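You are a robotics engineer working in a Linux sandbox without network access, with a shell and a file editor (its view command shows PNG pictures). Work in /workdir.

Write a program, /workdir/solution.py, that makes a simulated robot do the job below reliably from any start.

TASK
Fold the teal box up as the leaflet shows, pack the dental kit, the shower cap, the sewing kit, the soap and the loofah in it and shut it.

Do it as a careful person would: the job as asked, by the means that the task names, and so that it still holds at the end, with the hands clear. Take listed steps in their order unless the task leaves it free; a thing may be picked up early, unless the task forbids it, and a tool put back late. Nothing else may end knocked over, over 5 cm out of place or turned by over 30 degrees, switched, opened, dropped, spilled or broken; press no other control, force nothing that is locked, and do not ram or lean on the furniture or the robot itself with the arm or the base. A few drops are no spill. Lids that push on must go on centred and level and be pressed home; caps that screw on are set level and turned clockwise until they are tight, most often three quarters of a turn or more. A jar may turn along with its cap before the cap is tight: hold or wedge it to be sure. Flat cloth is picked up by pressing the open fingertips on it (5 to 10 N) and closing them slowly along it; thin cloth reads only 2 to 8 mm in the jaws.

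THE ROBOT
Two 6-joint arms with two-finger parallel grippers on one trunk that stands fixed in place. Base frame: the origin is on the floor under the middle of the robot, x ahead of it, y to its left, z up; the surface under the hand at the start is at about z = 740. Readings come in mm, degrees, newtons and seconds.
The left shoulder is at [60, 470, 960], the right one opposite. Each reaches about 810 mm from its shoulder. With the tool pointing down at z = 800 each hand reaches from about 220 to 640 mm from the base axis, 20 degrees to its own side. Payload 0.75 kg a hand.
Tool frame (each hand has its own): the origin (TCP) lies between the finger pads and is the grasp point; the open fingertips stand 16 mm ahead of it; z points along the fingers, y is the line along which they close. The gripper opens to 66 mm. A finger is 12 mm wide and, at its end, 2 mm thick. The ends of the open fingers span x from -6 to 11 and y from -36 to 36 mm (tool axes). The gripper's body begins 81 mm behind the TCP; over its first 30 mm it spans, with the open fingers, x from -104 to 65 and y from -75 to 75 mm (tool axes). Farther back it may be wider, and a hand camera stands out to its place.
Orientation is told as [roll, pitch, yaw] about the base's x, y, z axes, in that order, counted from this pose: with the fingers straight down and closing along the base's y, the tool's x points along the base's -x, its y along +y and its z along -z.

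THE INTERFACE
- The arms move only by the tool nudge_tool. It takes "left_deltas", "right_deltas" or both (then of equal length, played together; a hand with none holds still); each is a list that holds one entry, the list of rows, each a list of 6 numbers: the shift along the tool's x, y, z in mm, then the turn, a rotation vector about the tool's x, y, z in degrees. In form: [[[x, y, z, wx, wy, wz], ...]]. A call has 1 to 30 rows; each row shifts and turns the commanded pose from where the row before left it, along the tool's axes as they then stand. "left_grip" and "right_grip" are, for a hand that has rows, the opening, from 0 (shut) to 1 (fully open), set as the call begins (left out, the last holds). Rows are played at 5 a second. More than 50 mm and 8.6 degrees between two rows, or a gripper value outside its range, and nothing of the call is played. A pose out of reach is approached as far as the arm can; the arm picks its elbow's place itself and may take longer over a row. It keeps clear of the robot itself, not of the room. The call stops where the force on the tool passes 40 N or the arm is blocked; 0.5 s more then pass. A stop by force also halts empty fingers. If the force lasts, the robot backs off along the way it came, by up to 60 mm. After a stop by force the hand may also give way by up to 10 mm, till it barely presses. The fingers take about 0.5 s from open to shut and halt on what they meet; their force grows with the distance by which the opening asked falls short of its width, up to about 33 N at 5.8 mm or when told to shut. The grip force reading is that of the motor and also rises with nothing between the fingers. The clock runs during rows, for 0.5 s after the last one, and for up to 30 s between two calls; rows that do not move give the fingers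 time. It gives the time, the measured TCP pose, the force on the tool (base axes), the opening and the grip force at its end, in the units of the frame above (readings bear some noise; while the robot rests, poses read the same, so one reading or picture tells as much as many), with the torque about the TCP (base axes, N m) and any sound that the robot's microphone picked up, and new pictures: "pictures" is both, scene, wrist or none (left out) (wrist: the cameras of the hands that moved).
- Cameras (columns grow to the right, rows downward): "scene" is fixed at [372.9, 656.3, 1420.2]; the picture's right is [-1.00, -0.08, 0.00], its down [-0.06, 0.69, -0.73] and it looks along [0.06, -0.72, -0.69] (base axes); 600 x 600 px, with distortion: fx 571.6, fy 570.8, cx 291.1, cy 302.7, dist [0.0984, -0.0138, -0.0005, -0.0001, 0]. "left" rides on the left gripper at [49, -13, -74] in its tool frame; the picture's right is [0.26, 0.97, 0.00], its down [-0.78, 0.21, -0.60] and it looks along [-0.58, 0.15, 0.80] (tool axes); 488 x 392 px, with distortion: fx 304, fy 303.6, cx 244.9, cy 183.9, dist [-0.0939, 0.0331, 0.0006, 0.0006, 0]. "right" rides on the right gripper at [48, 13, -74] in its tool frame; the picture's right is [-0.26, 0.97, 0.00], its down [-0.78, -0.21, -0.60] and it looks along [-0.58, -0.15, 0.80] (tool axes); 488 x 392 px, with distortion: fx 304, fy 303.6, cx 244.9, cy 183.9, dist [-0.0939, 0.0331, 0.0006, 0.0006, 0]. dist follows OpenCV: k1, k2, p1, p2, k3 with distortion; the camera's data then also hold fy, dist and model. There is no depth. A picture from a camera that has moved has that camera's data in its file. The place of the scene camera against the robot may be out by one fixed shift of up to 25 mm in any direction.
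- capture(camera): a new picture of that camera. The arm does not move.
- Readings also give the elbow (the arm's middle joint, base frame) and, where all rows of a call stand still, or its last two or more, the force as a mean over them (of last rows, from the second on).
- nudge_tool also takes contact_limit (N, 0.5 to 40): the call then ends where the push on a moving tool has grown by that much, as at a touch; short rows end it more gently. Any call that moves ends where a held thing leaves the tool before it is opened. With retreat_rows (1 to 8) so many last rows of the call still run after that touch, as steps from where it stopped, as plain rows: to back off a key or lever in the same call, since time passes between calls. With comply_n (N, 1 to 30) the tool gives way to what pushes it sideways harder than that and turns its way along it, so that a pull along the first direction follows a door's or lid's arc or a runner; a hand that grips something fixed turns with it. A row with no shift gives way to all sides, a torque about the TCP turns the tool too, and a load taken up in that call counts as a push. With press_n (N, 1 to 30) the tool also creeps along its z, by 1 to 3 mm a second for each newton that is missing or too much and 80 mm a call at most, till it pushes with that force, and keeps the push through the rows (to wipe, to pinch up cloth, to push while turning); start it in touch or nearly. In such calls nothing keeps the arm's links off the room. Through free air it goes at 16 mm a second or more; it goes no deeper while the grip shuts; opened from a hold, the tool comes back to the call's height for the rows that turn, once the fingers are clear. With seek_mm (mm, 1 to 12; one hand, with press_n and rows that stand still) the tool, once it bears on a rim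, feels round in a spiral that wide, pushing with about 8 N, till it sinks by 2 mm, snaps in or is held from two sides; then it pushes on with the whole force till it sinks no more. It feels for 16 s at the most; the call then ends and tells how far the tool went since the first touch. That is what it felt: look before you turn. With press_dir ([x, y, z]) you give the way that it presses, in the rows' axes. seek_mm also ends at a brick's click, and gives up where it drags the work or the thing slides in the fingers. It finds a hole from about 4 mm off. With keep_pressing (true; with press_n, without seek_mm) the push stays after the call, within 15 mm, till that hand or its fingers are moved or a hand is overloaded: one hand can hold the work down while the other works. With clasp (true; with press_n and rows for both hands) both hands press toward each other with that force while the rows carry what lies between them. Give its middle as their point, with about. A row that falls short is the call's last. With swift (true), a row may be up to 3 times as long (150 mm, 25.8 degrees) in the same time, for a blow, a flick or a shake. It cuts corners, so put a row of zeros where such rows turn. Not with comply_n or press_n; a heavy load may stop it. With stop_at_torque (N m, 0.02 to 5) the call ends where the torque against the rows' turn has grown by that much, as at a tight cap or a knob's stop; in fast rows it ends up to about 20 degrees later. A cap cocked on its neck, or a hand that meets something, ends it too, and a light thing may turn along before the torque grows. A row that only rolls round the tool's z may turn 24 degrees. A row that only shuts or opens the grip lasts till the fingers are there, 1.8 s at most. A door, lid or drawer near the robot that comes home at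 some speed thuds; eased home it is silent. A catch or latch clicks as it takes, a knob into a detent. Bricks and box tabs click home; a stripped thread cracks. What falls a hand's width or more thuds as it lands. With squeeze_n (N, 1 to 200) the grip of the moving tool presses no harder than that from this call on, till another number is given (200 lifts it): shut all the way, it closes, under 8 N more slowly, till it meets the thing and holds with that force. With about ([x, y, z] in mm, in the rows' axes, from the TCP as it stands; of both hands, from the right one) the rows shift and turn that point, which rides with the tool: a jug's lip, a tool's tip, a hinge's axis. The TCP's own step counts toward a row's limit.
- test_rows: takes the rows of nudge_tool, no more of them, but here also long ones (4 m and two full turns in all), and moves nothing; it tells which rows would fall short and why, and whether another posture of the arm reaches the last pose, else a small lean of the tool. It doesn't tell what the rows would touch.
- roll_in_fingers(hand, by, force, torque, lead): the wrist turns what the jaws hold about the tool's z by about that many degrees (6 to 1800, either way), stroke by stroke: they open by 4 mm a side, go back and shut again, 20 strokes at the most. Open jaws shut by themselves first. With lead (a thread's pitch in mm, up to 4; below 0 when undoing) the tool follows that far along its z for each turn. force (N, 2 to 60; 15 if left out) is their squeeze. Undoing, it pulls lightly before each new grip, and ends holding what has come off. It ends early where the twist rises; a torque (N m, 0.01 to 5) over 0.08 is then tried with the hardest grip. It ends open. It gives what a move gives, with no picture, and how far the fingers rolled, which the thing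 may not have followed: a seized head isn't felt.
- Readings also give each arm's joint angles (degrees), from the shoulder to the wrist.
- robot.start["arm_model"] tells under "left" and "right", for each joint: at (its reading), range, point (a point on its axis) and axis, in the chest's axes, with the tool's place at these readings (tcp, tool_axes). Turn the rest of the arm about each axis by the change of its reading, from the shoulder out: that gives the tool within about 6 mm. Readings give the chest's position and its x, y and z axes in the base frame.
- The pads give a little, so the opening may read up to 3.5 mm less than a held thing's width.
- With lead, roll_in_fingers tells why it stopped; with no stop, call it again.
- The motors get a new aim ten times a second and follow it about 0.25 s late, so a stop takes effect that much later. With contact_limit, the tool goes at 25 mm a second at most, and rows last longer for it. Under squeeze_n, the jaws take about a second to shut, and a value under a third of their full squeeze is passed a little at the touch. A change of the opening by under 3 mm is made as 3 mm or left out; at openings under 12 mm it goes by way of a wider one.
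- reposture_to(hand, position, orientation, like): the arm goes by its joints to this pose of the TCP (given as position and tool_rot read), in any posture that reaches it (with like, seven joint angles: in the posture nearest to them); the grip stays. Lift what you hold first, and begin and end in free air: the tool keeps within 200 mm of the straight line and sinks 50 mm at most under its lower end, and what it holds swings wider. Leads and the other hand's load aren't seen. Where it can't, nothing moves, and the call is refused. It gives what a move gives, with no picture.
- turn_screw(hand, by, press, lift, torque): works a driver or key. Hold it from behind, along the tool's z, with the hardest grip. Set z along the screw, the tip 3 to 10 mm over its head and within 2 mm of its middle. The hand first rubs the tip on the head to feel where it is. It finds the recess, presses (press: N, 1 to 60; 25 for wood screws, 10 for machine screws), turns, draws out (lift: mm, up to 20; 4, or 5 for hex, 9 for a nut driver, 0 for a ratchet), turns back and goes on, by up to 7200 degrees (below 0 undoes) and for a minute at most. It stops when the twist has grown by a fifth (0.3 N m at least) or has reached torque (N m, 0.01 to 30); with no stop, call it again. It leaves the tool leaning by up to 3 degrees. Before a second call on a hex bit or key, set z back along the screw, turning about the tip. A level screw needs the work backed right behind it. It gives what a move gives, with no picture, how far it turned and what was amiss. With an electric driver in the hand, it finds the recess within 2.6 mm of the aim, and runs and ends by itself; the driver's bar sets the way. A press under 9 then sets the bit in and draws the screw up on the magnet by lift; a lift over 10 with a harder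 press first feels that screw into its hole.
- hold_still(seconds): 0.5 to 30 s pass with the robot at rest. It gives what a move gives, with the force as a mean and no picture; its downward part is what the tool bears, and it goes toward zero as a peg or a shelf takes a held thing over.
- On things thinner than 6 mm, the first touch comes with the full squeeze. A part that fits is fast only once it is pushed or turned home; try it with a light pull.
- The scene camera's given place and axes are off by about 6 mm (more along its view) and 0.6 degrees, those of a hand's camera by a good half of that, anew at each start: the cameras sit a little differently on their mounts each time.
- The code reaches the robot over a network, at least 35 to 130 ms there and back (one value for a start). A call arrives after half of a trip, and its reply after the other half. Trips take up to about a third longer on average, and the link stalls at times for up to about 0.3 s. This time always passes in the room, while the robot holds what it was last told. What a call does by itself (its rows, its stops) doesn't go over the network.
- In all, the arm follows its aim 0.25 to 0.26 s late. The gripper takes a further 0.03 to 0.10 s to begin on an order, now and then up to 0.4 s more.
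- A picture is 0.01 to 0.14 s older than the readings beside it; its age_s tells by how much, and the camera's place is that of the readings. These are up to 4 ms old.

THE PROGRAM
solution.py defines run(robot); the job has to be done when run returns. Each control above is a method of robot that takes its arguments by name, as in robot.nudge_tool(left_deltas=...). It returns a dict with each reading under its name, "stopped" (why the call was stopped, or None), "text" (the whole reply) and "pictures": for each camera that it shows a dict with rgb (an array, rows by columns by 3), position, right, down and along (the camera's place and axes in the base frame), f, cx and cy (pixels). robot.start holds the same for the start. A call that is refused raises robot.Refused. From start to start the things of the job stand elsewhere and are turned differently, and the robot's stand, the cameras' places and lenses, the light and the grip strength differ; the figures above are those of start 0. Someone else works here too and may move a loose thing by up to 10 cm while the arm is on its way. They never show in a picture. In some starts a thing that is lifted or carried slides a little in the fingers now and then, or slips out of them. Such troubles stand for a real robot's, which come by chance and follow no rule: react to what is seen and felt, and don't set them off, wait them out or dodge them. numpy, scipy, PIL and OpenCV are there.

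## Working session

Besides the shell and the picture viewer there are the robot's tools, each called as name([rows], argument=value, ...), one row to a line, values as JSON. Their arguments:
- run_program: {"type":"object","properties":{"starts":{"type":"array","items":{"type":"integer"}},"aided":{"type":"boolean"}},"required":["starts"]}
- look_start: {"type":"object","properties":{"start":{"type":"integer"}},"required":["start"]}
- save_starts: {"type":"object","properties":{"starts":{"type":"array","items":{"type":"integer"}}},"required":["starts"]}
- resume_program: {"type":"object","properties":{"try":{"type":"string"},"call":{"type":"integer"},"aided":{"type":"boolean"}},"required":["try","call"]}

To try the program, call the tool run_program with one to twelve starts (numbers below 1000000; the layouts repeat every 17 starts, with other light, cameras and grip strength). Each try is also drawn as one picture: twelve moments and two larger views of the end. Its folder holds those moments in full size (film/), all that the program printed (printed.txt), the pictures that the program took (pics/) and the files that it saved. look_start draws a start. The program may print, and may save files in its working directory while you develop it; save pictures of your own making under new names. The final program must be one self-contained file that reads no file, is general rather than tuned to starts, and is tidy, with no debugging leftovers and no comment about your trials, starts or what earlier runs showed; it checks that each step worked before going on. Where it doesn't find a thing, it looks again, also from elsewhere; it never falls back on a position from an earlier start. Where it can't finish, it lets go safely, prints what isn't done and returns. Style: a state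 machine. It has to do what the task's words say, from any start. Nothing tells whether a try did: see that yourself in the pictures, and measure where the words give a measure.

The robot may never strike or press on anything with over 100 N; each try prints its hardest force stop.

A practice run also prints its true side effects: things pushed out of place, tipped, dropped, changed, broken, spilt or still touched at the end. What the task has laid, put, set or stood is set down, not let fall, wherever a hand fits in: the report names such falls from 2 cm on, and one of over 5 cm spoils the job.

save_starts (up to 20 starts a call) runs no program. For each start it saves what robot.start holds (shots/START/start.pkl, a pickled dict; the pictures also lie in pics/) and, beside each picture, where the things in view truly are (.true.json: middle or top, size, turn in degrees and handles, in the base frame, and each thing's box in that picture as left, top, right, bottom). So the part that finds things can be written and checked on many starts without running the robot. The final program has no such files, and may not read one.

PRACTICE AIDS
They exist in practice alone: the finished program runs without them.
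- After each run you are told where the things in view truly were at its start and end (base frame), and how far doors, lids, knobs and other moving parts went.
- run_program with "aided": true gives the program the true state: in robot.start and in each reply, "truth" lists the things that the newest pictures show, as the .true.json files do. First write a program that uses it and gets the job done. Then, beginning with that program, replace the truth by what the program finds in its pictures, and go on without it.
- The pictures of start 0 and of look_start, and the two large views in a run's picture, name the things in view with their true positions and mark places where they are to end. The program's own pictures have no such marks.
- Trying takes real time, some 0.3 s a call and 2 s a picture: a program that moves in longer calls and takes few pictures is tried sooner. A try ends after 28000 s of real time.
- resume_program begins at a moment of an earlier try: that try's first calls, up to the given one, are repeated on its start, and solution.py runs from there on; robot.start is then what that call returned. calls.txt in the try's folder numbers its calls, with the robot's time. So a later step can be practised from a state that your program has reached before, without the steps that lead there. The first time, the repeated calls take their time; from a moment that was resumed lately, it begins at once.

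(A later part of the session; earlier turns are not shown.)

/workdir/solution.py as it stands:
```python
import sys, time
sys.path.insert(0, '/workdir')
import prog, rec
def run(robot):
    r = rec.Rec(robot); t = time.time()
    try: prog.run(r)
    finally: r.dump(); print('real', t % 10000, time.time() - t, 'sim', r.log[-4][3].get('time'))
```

View /workdir/v/a.png

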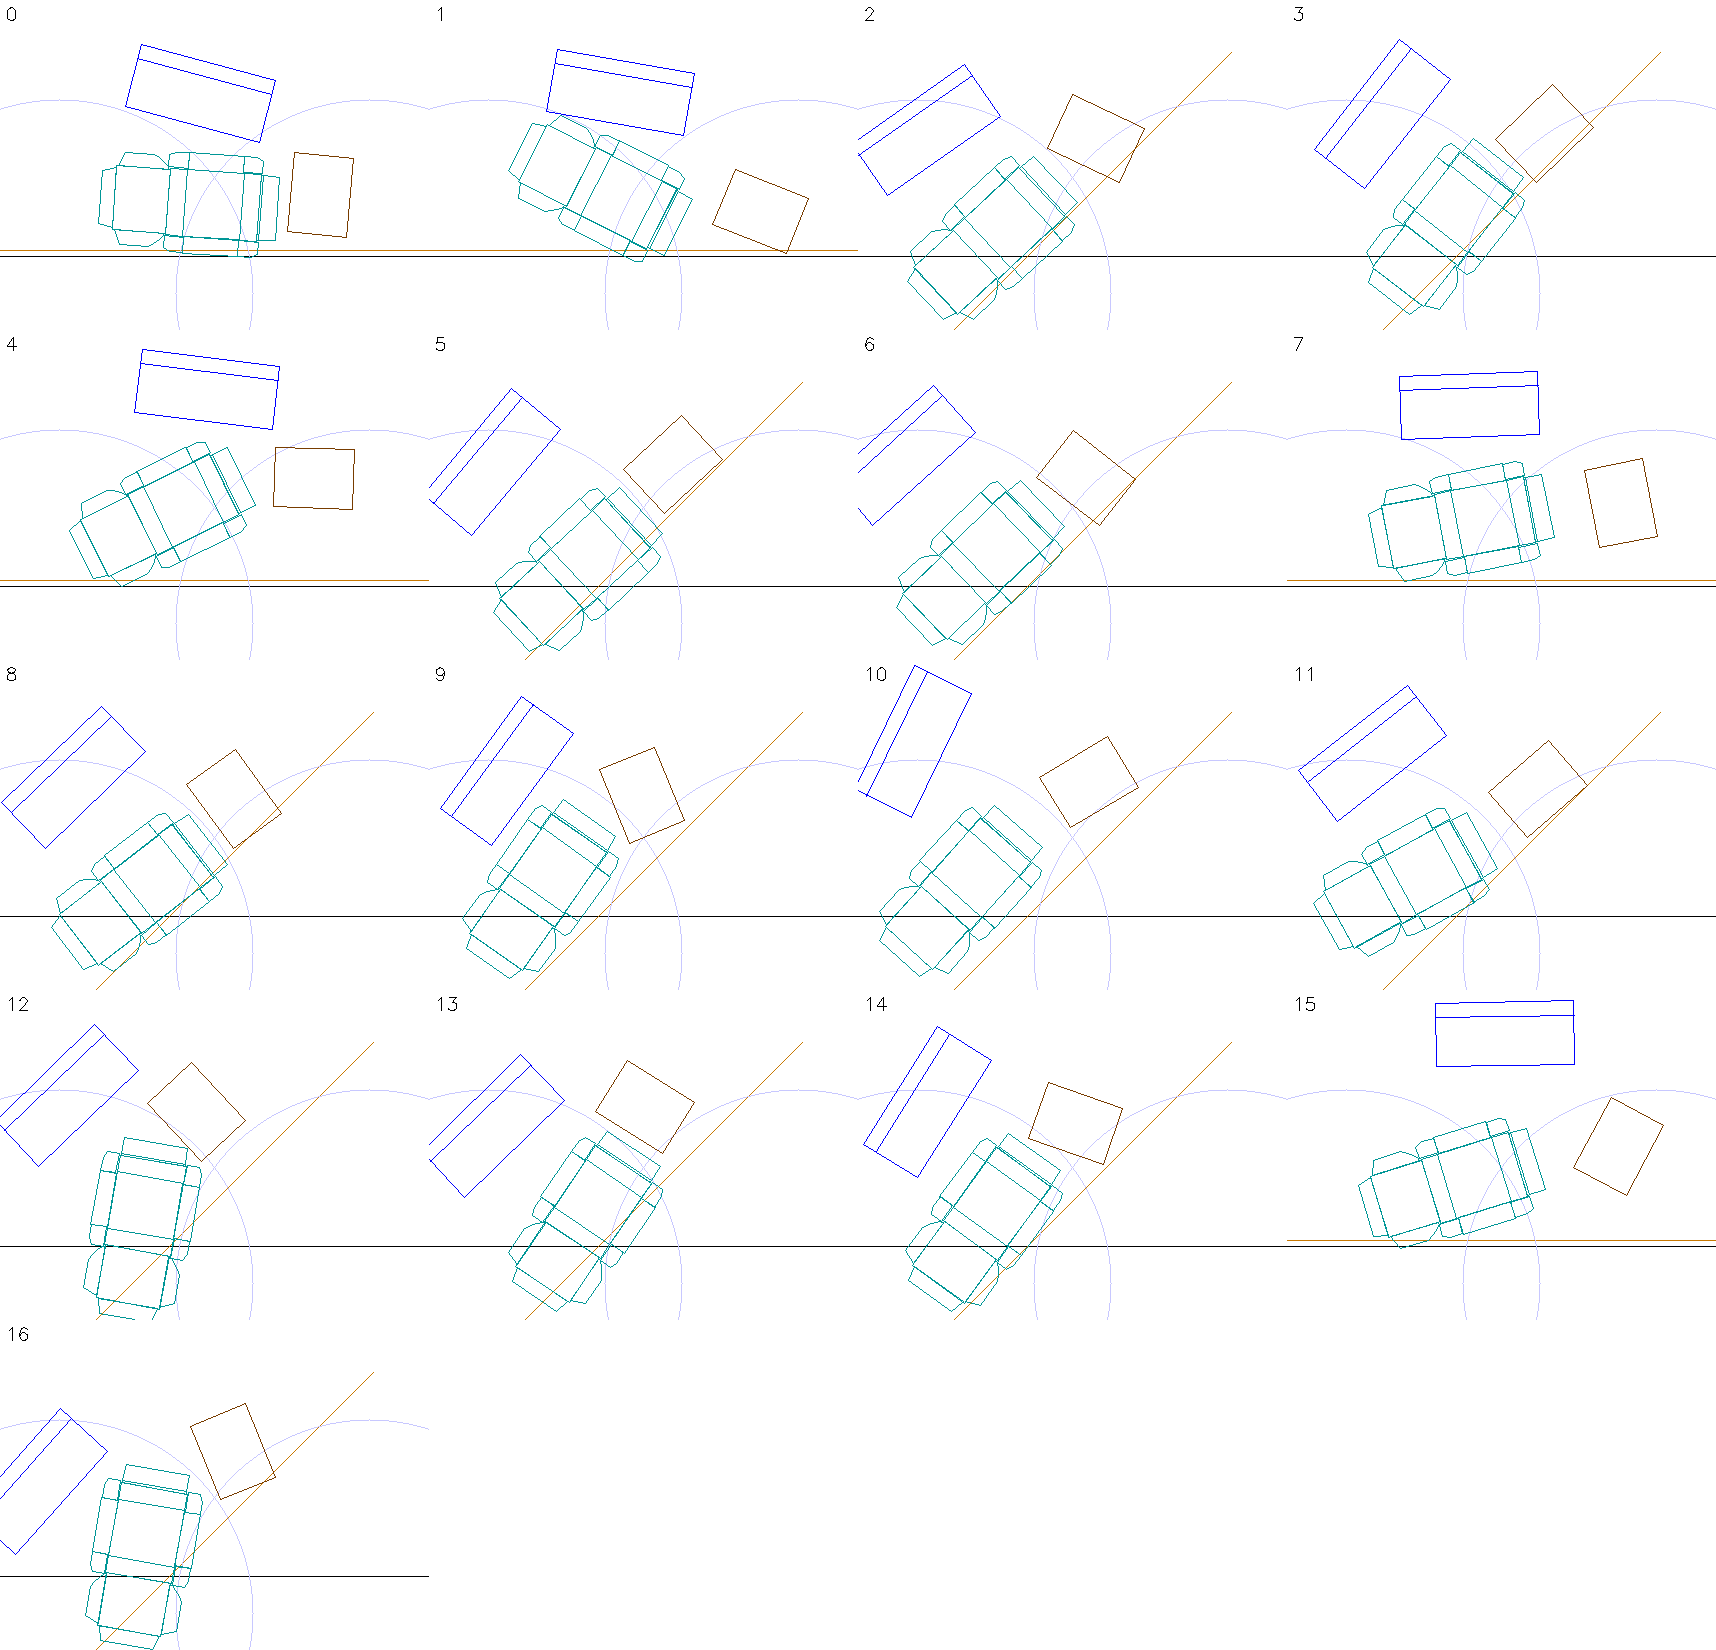

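```bash
cd /workdir && cat runs/048_start7/solution.py | tail -8; grep -v arrive runs/048_start7/out.txt | cut -c1-200 | tail -34; echo; grep -v arrive runs/047_start7/out.txt | cut -c1-200 | head -22
```

```text
def run(robot):
    quiet()
    b = Dev(robot, state=pickle.load(open('/workdir/runs/040_start7/ear-11.pkl', 'rb')))
    var = [((v, s, f), edge_keys(FRONT, 107.7, v, s, f) + [pad(FRONT, -5, v + 6 * s, 55, 3, -8 * s, 0, (0, 33, 16), f), pad(FRONT, -45, 0, 40, 0, 0, 0, (0, -33, 16), f)], 0, (apply(FRONT, [107.7, v, 0]), FRONT[:3, 0])) for s in (1, -1) for v in (-6 * s,) for f in (1, -1)]
    h, (v, s, f), H = choose(b.box(), var, grid((-20, 0, 20), (20, 40)), WALLS, hands=('right',))
    clear(b, h); hold(b, 'left', H, 20)
    front_pre(b, h, b.box() @ FRONT @ shift(y=v), s, f); b.save('pre')
    roll2(b, h, b.box() @ FRONT, f)
hold l [ 0.7 39.7  4.4] [ 0.7 39.7  4.4] e [ 0.6 -0.2 -1.5] F [-4  2 24] g 0.0 16.4 391,45,741/5/0 rbe=76 lbe=76 rs=89 ls=80 rfe=75 lfe=75
table r [113.6  -4.8   0.8] [ 48.8 -14.9   8.7] e [-0.3  1.5  0.4] F [ 3 -3 12] g 66.0 0.0 391,45,741/5/0 rbe=76 lbe=76 rfe=75 lfe=75 rs=89
edge r [111.1  -3.9   0.9] [ 46.1 -12.4   8.6] e [ 3.8  3.3 -0. ] F [13 -7 16] g 66.0 0.1 391,45,741/5/0 rbe=76 lbe=76 rfe=75 lfe=75 rs=89
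roll r [107.7  -3.6   1.9] [ 43.2 -14.7  10.5] e [0.8 2.9 0.9] F [3 5 2] g 66.0 0.1 391,45,741/5/0 fw=1 rbe=76 lbe=76 lfe=75 rfe=75 rs=89
roll r [107.3  -3.5   3.3] [ 43.  -15.6  11.4] e [0.2 2.9 1.4] F [3 2 4] g 66.0 0.3 391,45,741/5/0 fw=2 rbe=76 lbe=76 lfe=75 rfe=75 rs=89
walk r [108.5  -2.2   3.2] [43.7  7.3 11.2] e [1.9 3.9 0.1] F [14 -7  5] g 66.0 0.4 391,45,741/5/0 fw=2 rbe=76 lbe=76 rfe=75 rs=89 lfe=75
pre r [103.4  -2.   30.2] [39.8  5.4 46. ] e [ 6.9  4.4 -4.6] F [ 8 -2 -5] g 66.0 0.4 391,45,741/5/0 iw=7 wt=8 fw=9 rbe=76 lbe=76 rfe=75 lfe=75 rs=89
pre r [75.6  2.  38.8] [10.6 11.8 45.2] e [0.9 7.7 2.7] F [11 -3  5] g 66.0 0.0 392,46,741/5/0 iw=22 wt=42 fw=3 rfe=75 rbe=76 lbe=76 lfe=75 rs=89
pre r [35.9 -2.5 35.1] [-30.1  -2.2  35.5] e [ 2.   3.8 -0.7] F [13 -7  1] g 66.0 0.1 392,46,741/5/0 iw=18 fw=9 wt=102 rfe=75 lfe=75 rbe=76 lbe=76 rs=89
pre r [66.  -5.4  9.4] [ 3.7 -8.5 31.1] e [ 1.7  0.7 -2.9] F [-6  7 -5] g 66.0 0.1 392,46,741/5/0 iw=8 wt=51 lfe=75 rfe=75 rbe=76 lbe=76 rs=89
pre r [56.1 -6.4  4.3] [-5.2 -9.4 28.6] e [-2.  -0.1  0.2] F [1 1 3] g 66.0 0.1 392,45,741/5/0 wt=55 iw=8 lfe=75 rfe=75 rbe=76 lbe=76 rs=89
rol r [53.4 -6.3 12. ] [-7.9 -8.2 36.4] e [ 1.3  0.6 -3. ] F [ 7 -3 -6] g 66.0 0.3 392,45,741/5/0 iw=8 fw=8 wt=61 lfe=75 rfe=75 rbe=76 lbe=76 rs=89
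rol r [43.3 -2.6 33.4] [-20.6  -3.1  50.2] e [7.1 4.3 0.4] F [ 20 -12   5] g 66.0 0.4 394,46,741/6/0 iw=8 wt=60 fw=34 lfe=75 rfe=76 rbe=76 lbe=76 rs=84
rol r [ 4.4 -0.9 43.5] [-61.3  -1.5  50. ] e [-1.4  5.2  3.9] F [14 -6  3] g 66.0 0.0 394,47,741/6/0 iw=8 wt=48 fw=85 rfe=90 lfe=95 rbe=76 lbe=76 rs=80
rel r [57.4 -2.7 42. ] [-8.6 -2.4 41.2] e [ 2.2  3.5 -3.4] F [-9  8 -3] g 66.0 0.0 394,47,741/6/0 iw=8 wt=48 fw=40 lfe=75 rfe=75 rbe=76 lbe=76 rs=80
free r [ 62.2   0.8 114.9] [ -3.8   1.  114.3] e [ 2.1  1.  -5.4] F [ 5 -6 -2] g 66.0 0.1 394,46,741/6/0 iw=8 rbe=76 wt=48 lbe=76 fw=40 rs=80 ls=75 rfe=75
saved pre call 157
over r [61.2  0.8 81.3] [-4.6  1.1 81.2] e [-0.1  1.  -0.6] F [ 9 -7  0] g 65.8 0.0 394,46,741/6/0 iw=9 wt=65 fw=62 rbe=76 lbe=76 rfe=82 lfe=80 rs=78
over r [39.7  1.3 72.8] [-26.1   1.4  72.9] e [-0.5  1.3  0.7] F [ 9 -8  3] g 65.8 0.1 394,46,741/6/0 iw=10 wt=70 fw=76 rbe=76 rfe=92 lbe=76 lfe=98 rs=78
over r [30.2  1.5 65.4] [-35.8   1.3  65.9] e [-4.3  1.4  3.5] F [ 8 -8  6] g 66.0 0.1 394,46,741/6/0 wt=71 iw=13 fw=84 rbe=76 rfe=104 lbe=76 lfe=112 rs=81
over r [25.7  1.2 57.4] [-40.3   1.2  58.3] e [-6.6  1.   5.8] F [ 2 -3  8] g 66.0 0.0 394,46,741/6/0 wt=76 iw=15 fw=87 rfe=108 rbe=76 lbe=76 lfe=120 rs=86
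over r [28.3  2.1 49.3] [-37.1   1.3  50.2] e [-4.9  1.5 11.3] F [-3  2 20] g 65.5 0.2 394,46,741/6/0 wt=88 iw=17 fw=83 rfe=89 lfe=111 rbe=76 lbe=76 rs=90
over r [27.6  3.2 47.6] [-37.3   1.6  49.4] e [-9.   2.1 22.2] F [-2 -1 28] g 65.0 0.0 394,46,741/6/0 wt=85 iw=21 fw=83 rfe=89 lfe=110 rbe=76 lbe=76 rs=90
over r [28.5  3.1 46.6] [-37.4   1.5  49.2] e [-16.1   1.8  30.3] F [-8  2 22] g 66.0 0.1 394,46,741/6/0 wt=84 iw=22 fw=84 rfe=89 lfe=110 rbe=76 lbe=76 rs=90
saved over call 165
pinch r [ 7.2  2.  47.2] [-37.3   1.7  48.7] e [-11.1   1.5  28. ] F [ 14 -14  26] g 44.5 8.5 394,46,741/6/0 iw=25 wt=82 fw=84 rfe=89 lfe=109 rbe=76 lbe=76 rs=90 ls=92
pinch r [ 6.   2.  45.9] [-37.2   1.8  47.1] e [-11.7   1.6  26.5] F [ 10 -10  22] g 43.2 18.9 394,46,741/6/0 iw=35 wt=75 fw=85 rfe=89 lfe=107 rbe=76 lbe=76 rs=90 ls=92
pinch r [ 0.9  2.8 41.9] [-27.3   2.9  42.5] e [-9.5  2.6 24.2] F [ 12 -12  24] g 28.2 20.8 394,47,741/6/0 wt=37 iw=89 fw=91 rfe=100 lfe=104 rbe=76 lbe=76 rs=89 ls=92
pinch r [ 0.9  2.9 40.8] [-26.6   2.8  41.4] e [-9.1  2.6 25.1] F [ 6 -6 24] g 27.5 18.9 395,47,741/6/0 wt=38 iw=91 fw=91 rfe=99 lfe=102 rbe=76 lbe=76 rs=89 ls=92
   >> stopped in row 4 (right hand): the held thing left the tool; the commanded pose is now the measured one
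pinch r [ 2.   1.9 18.8] [-12.5   1.9  18.8] e [0. 0. 0.] F [ 9 -7  0] g 14.5 20.5 395,46,742/6/0 iw=96 fw=89 wt=75 rfe=90 lfe=90 rbe=76 lbe=76 rs=89 ls=88
down r [ 0.6  3.6 18.4] [-7.9  3.7 18.4] e [ 1.7  1.7 -0.4] F [0 2 4] g 8.5 21.1 396,48,741/6/0 iw=109 fw=90 wt=71 lfe=90 rbe=76 lbe=76 rs=89 ls=88
open r [21.3  3.3 19.1] [-28.9   3.6  19.3] e [1.5 1.5 0.4] F [ 0  0 -5] g 50.2 0.1 396,48,741/6/0 iw=109 fw=90 wt=70 lfe=90 rbe=76 lbe=76 rs=89 ls=88
free r [ 19.1   4.  107.2] [-31.1   4.5 108.1] e [-0.5  2.1  8.8] F [ 0 -1 -3] g 50.2 0.1 396,48,741/6/0 wt=70 rbe=76 lbe=76 iw=108 fw=90 rs=89 ls=88 lfe=90

choose right (6, -1, -1) ((0, 40), 90, 35, 0) margin 29
hold l [-0.7 39.5  4.3] [-0.7 39.5  4.3] e [-0.7 -0.4 -1.6] F [-2  5 25] g 0.0 15.9 391,45,741/5/0 rbe=76 lbe=76 rs=89 ls=80 rfe=75 lfe=75
table r [114.3  -5.2   0.7] [ 49.6 -15.5   8.5] e [0.4 1.1 0.3] F [ 4 -4 11] g 66.0 0.1 391,45,741/5/0 rbe=76 lbe=76 rfe=75 lfe=75 rs=89
edge r [111.1  -4.3   0.8] [ 46.1 -13.    8.4] e [ 3.8  2.8 -0.1] F [13 -9 12] g 66.0 0.5 391,45,741/5/0 rbe=76 lbe=76 rfe=75 lfe=75 rs=89
roll r [108.   -3.8   2.1] [ 43.5 -15.   10.5] e [0.9 2.7 1.1] F [2 4 3] g 66.0 0.1 391,45,741/5/0 fw=1 rbe=76 lbe=76 lfe=75 rfe=75 rs=89
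roll r [107.9  -3.8   3.3] [ 43.6 -15.8  11.7] e [0.9 2.7 1.5] F [3 3 4] g 66.0 0.0 391,45,741/5/0 fw=2 rbe=76 lbe=76 lfe=75 rfe=75 rs=89
walk r [108.6  -2.7   3.5] [43.8  6.8 11.7] e [2.  3.2 0.4] F [14 -9  6] g 66.0 0.5 391,45,741/5/0 fw=2 rbe=76 lbe=76 rfe=75 lfe=75 rs=89
pre r [103.9  -2.5  30.4] [40.2  5.  46.1] e [ 7.3  3.9 -4.4] F [ 8 -2 -5] g 66.0 0.4 391,45,741/5/0 iw=7 wt=8 fw=9 rbe=76 lbe=76 rfe=75 lfe=75 rs=89
pre r [71.6 -3.4 37.1] [ 6.6  5.8 43.5] e [-3.   2.1  1. ] F [11 -4  3] g 66.0 0.0 392,45,741/5/0 iw=23 wt=36 fw=11 rfe=75 rbe=76 lfe=75 lbe=76 rs=89
pre r [32.  -5.6 35.9] [-34.   -5.4  36.6] e [-1.9  0.5  0.3] F [12 -6  3] g 66.0 0.2 392,45,741/5/0 iw=18 fw=7 wt=108 lfe=77 rfe=75 rbe=76 lbe=76 rs=89
pre r [66.1 -4.8  9.6] [ 3.7 -7.8 31.2] e [ 1.7  1.3 -2.7] F [-7  7 -4] g 66.0 0.2 392,45,741/5/0 iw=9 wt=54 lfe=75 rfe=75 rbe=76 lbe=76 rs=89
pre r [55.8 -6.5  4.5] [-5.4 -9.8 29.1] e [-2.2 -0.4  0.5] F [1 2 3] g 66.0 0.1 392,45,741/5/0 iw=9 wt=59 lfe=75 rfe=75 rbe=76 lbe=76 rs=89
rol r [53.7 -7.5 11.5] [-7.7 -9.6 35.7] e [ 1.4 -0.6 -3.6] F [ 8 -3 -7] g 66.0 0.5 392,45,741/5/0 iw=9 fw=8 wt=62 lfe=75 rfe=75 rbe=76 lbe=76 rs=89
rol r [43.4 -3.2 33.6] [-20.5  -3.7  50. ] e [7.2 3.8 0.4] F [ 21 -12   6] g 66.0 0.2 394,46,741/6/0 iw=9 wt=62 fw=34 lfe=75 rfe=77 rbe=76 lbe=76 rs=84
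rol r [ 3.8 -1.1 43.2] [-61.9  -1.5  49.8] e [-1.   4.9  3.6] F [14 -6  2] g 66.0 0.0 394,46,741/6/0 iw=9 wt=49 fw=86 rfe=93 lfe=98 rbe=76 lbe=76 rs=80
rel r [57.3 -3.4 41.6] [-8.7 -3.5 41. ] e [ 2.2  2.7 -3.7] F [-9  8 -4] g 66.0 0.1 394,46,741/6/0 iw=9 wt=49 fw=41 lfe=75 rfe=75 rbe=76 lbe=76 rs=80
free r [ 62.1   1.2 115.6] [ -3.9   1.3 114.8] e [ 1.9  1.3 -4.8] F [ 7 -7 -1] g 66.0 0.1 394,46,741/6/0 iw=9 rbe=76 wt=49 lbe=76 fw=41 rs=80 ls=75 rfe=75
saved pre call 157
over r [68.6  0.4 69.9] [ 2.8  0.7 69.6] e [ 0.2  0.7 -0.3] F [ 9 -7  1] g 65.8 0.1 394,46,741/6/0 wt=64 iw=9 fw=68 rbe=76 lbe=76 rfe=84 lfe=82 rs=78
over r [43.7  1.  64. ] [-21.8   1.1  63.8] e [ 2.1  1.2 -1.6] F [11 -8  4] g 65.5 0.1 394,46,741/6/0 wt=66 iw=9 fw=88 rfe=106 rbe=76 lbe=76 lfe=113 rs=80
over r [36.5  1.7 61.2] [-26.9   1.3  60.4] e [7.  1.7 4.1] F [ 17 -14  15] g 63.5 0.0 394,46,741/6/0 wt=66 iw=13 fw=93 rfe=113 rbe=76 lbe=76 lfe=121 rs=83
over r [30.   6.7 58.3] [-32.8   5.9  58.7] e [ 4.7  6.2 14.3] F [12 -9 24] g 62.8 0.1 394,46,741/6/0 wt=66 iw=18 fw=93 rfe=114 rbe=76 lbe=76 lfe=123 rs=84
```

```bash
cd /workdir && tail -12 runs/036_start7/solution.py; grep -v arrive runs/036_start7/out.txt | cut -c1-190 | head -40; echo; cut -c1-170 runs/053_start7/out.txt | grep -v arrive | tail -30
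```

```text
import sys; sys.path.insert(0, '/workdir')
from sk2 import *
def run(robot):
    quiet()
    b = Dev(robot)
    clear(b, 'right'); clear(b, 'left')
    for sx in (1, -1):
        do_side(b, rot('z', 90 - 90 * sx) @ shift(101.5), 51.5, (-45, 0, 45), [p for p in BASE if p[0] * sx >= -30], WALLS[:1] if sx < 0 else None); b.save('side%d' % sx)
    carry(b, 'left', pad(np.eye(4), 101.5, 40, 25, point=MID), flat(350, 40, 0)); b.save('carried')
    for sx, sy in ((1, -1), (-1, -1), (1, 1), (-1, 1)):
        do_ear(b, sx, sy); b.save('ear%d%d' % (sx, sy))
    b.look('scene')
choose left (45, 1, -1) ((-30, 30), 225, 35, 0) margin 20
hold r [-27.5  30.    5.4] [-27.5  30.    5.4] e [ 2.5  0.  -0.4] F [ 2  2 23] g 0.0 16.6 379,50,741/11/0 
   margins left [ -7 118 130  77]
table l [57.2  5.8  0.4] [-6.3 17.2  8.1] e [ 0.1  0.2 -0.1] F [ 3 -3 13] g 65.0 0.1 379,50,741/11/0 
edge l [50.9  6.6  0.9] [-13.7  17.    9.5] e [1.  0.6 0.8] F [16 -6  1] g 66.0 0.1 379,50,741/12/0 
roll l [50.9  7.1  0.9] [-13.4  19.7   9.4] e [1.  1.4 0.2] F [ 19 -12   0] g 66.0 0.2 379,50,741/12/0 rs=2
roll l [50.4  7.3  1.2] [-13.6  21.1   9.3] e [ 0.6  1.7 -0.4] F [ 20 -12  -2] g 66.0 0.0 379,50,741/12/0 rs=4
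walk l [48.6  7.5  1.3] [-16.3  -0.7   9.9] e [-0.9  2.2 -1.2] F [17 -9 -2] g 66.0 0.2 379,50,741/12/0 rs=4
th55 l [28.3  8.3 38.7] [-35.1   2.3  56.2] e [-1.3  2.7 -1.7] F [14 -7 -1] g 66.0 0.0 378,51,741/12/0 rs=54
arc78 l [ 7.7  9.4 35.1] [-57.5  11.8  44.8] e [-1.5  3.3 -3.3] F [11 -7 -1] g 66.0 0.1 378,51,741/12/0 rs=78
arc115 l [-17.3   8.6  32.9] [-82.   11.9  45.8] e [-2.1  2.6 -3.7] F [4 2 1] g 66.0 0.1 378,51,741/12/0 rs=118
arc145 l [-27.6   8.7  26. ] [-89.9  13.6  47.2] e [3.  3.  1.1] F [ 0  6 11] g 66.0 0.0 378,51,741/12/0 rs=138 rbe=-6 rfe=-6
arc176 l [-25.9   7.2  19.5] [-84.5  12.1  44.8] e [12.7  1.7 12.8] F [-4  8 25] g 64.0 0.0 378,51,741/12/0 rs=145 rbe=-23 rfe=-23
held l [-29.5   6.9  13.6] [-88.5  12.   39.8] e [9.  1.4 7.3] F [-1  5 20] g 64.8 0.1 378,51,741/12/0 rbe=-72 rs=159 rfe=-72
free l [ 8.3  8.6 89.8] [-57.   11.1  98.8] e [ 0.2  2.5 -4.2] F [ 0  0 -5] g 66.0 0.0 378,51,741/12/0 rs=88 rbe=-34 rfe=-34
saved side1 call 25
choose right (45, -1, -1) ((30, -30), 45, 35, 0) margin 6
hold l [ 30.6 -31.8   4.2] [ 30.6 -31.8   4.2] e [ 0.5 -1.8 -1.7] F [ 1 -2 28] g 0.0 16.6 379,51,741/12/0 rs=88 rfe=-34 rbe=-34
   >> right hand out of reach, approached as far as the arm can: row 3 (row 3: the arm would meet the robot's body; short by 3.0 mm and 0.0 degrees)

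pinch r [-7.9  2.6  5.7] [0.6 2.7 5.6] e [-0.   2.4 -0.3] F [-1  0  2] g 8.5 21.1 396,49,742/6/0 fw=90 iw=110 wt=71 rs=89 ls=88 rbe=76 lbe=76
     [90.0, 70.6, 109.5] tab y -80.18 z 2.06 [88.4, 89.3, 109.9, 89.2] True
lean r [-8.2  2.4  7. ] [0.2 2.5 7.3] e [-0.4  2.3  1.1] F [11 -9  3] g 8.5 20.9 395,50,742/6/1 fw=90 iw=107 wt=73 rs=89 ls=88 rbe=76 lbe=76 bw=1
     [90.0, 73.2, 107.1] tab y -80.27 z 1.77 [88.5, 89.3, 109.9, 89.2] True
lean r [-9.4  3.4  7.2] [-0.6  3.4  8. ] e [-1.3  3.2  1.6] F [10 -8  3] g 8.8 21.2 396,51,743/6/1 fw=90 iw=105 wt=75 rs=89 ls=89 rbe=76 lbe=76 bw=1
     [90.4, 75.4, 104.9] tab y -80.20 z 1.47 [88.6, 89.3, 109.9, 89.2] True
lean r [-9.5  3.5  7.9] [-0.6  3.5  9.1] e [-1.3  3.3  2.5] F [11 -9  4] g 9.0 21.4 396,51,743/6/1 fw=90 iw=103 wt=77 rs=89 ls=89 rbe=76 lbe=76 bw=1
     [90.5, 77.2, 103.2] tab y -80.24 z 1.25 [88.7, 89.3, 109.9, 89.2] True
lean r [-9.2  1.8  4.6] [-0.7  1.8  4.5] e [-1.4  1.6 -1.4] F [-11  10  -3] g 8.5 21.3 394,51,742/7/1 fw=90 iw=103 wt=77 rs=89 ls=89 rbe=76 lbe=76 bw=-1
     [89.7, 77.1, 103.3] tab y -80.24 z 1.35 [88.7, 89.3, 109.9, 89.2] True
open r [-19.5   1.4   4.9] [11.   1.4  4.5] e [-0.7  1.2 -1.3] F [-4  3 -3] g 30.5 0.0 394,50,742/7/0 fw=90 iw=102 wt=77 rs=89 ls=89 rbe=76 lbe=76
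     [89.6, 77.2, 101.8] tab y -78.95 z 1.37 [88.6, 89.3, 109.9, 89.2] True
free r [-17.8   0.1  66.2] [12.7  0.2 66.1] e [ 0.9  0.1 -3.9] F [ 0  0 -5] g 30.5 0.0 394,50,742/7/0 wt=77 iw=102 fw=90 rs=89 ls=89 rbe=76 lbe=76
     [89.6, 77.2, 101.8] tab y -78.95 z 1.37 [88.6, 89.3, 109.9, 89.2] True
on r [-5.5 -0.  56.6] [-5.5 -0.  56.6] e [-0.2 -0.2  1.6] F [-1  2  4] g 0.0 15.2 394,50,742/7/0 wt=77 iw=102 fw=90 rs=89 ls=89 rbe=76 lbe=76
     [89.6, 77.2, 101.7] tab y -78.85 z 1.37 [88.6, 89.3, 109.9, 89.2] True
   >> heard: click, click
press6 r [-5.8  0.1 55.9] [-5.8  0.1 55.9] e [-0.5 -0.2  0.9] F [ 1  0 12] g 0.0 15.0 394,50,742/7/0 wt=82 iw=97 fw=90 rs=89 ls=89 rbe=76 lbe=76
     [89.8, 81.8, 97.3] tab y -78.94 z 0.80 [88.8, 89.3, 109.9, 89.2] True
press12 r [-5.8  0.  55.6] [-5.8  0.  55.6] e [-0.5 -0.2  0.6] F [-4  4 18] g 0.0 15.1 394,50,742/7/0 wt=84 iw=95 fw=90 rs=89 ls=89 rbe=76 lbe=76
     [89.6, 84.5, 94.7] tab y -78.99 z 0.51 [88.9, 89.3, 109.9, 89.2] True
press18 r [-5.9  0.3 54.8] [-5.9  0.3 54.8] e [-0.6  0.  -0.2] F [-7  8 25] g 0.0 14.5 394,50,742/7/0 wt=90 iw=89 fw=90 rs=89 ls=89 rbe=76 lbe=76
     [89.6, 90.1, 89.1] tab y -78.95 z -0.15 [89.2, 89.3, 109.9, 89.2] True
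press24 r [-5.6  0.  54.7] [-5.6  0.  54.7] e [-0.3 -0.2 -0.3] F [ 5 -5 26] g 0.0 15.4 394,50,742/7/0 wt=91 iw=88 fw=89 rs=89 ls=89 rbe=76 lbe=76
     [89.4, 91.0, 88.2] tab y -78.95 z -0.23 [89.3, 89.3, 109.9, 89.2] True
off r [-4.4 -1.3 62. ] [-4.4 -1.3 62. ] e [ 0.7 -1.4 -3. ] F [ 0  0 -4] g 0.0 14.6 393,49,742/6/0 wt=91 iw=88 fw=89 rs=89 ls=89 rbe=76 lbe=76
     [89.4, 91.0, 88.2] tab y -78.95 z -0.23 [89.3, 89.3, 109.9, 89.2] True
free r [-4.2 -1.5 96.9] [-4.2 -1.5 96.9] e [ 0.9 -1.6 -3.1] F [-1  0 -5] g 0.0 15.4 393,49,742/6/0 wt=91 iw=88 fw=89 rs=89 ls=89 rbe=76 lbe=76
     [89.4, 91.0, 88.2] tab y -78.95 z -0.23 [89.3, 89.3, 109.9, 89.2] True
saved home call 199
```

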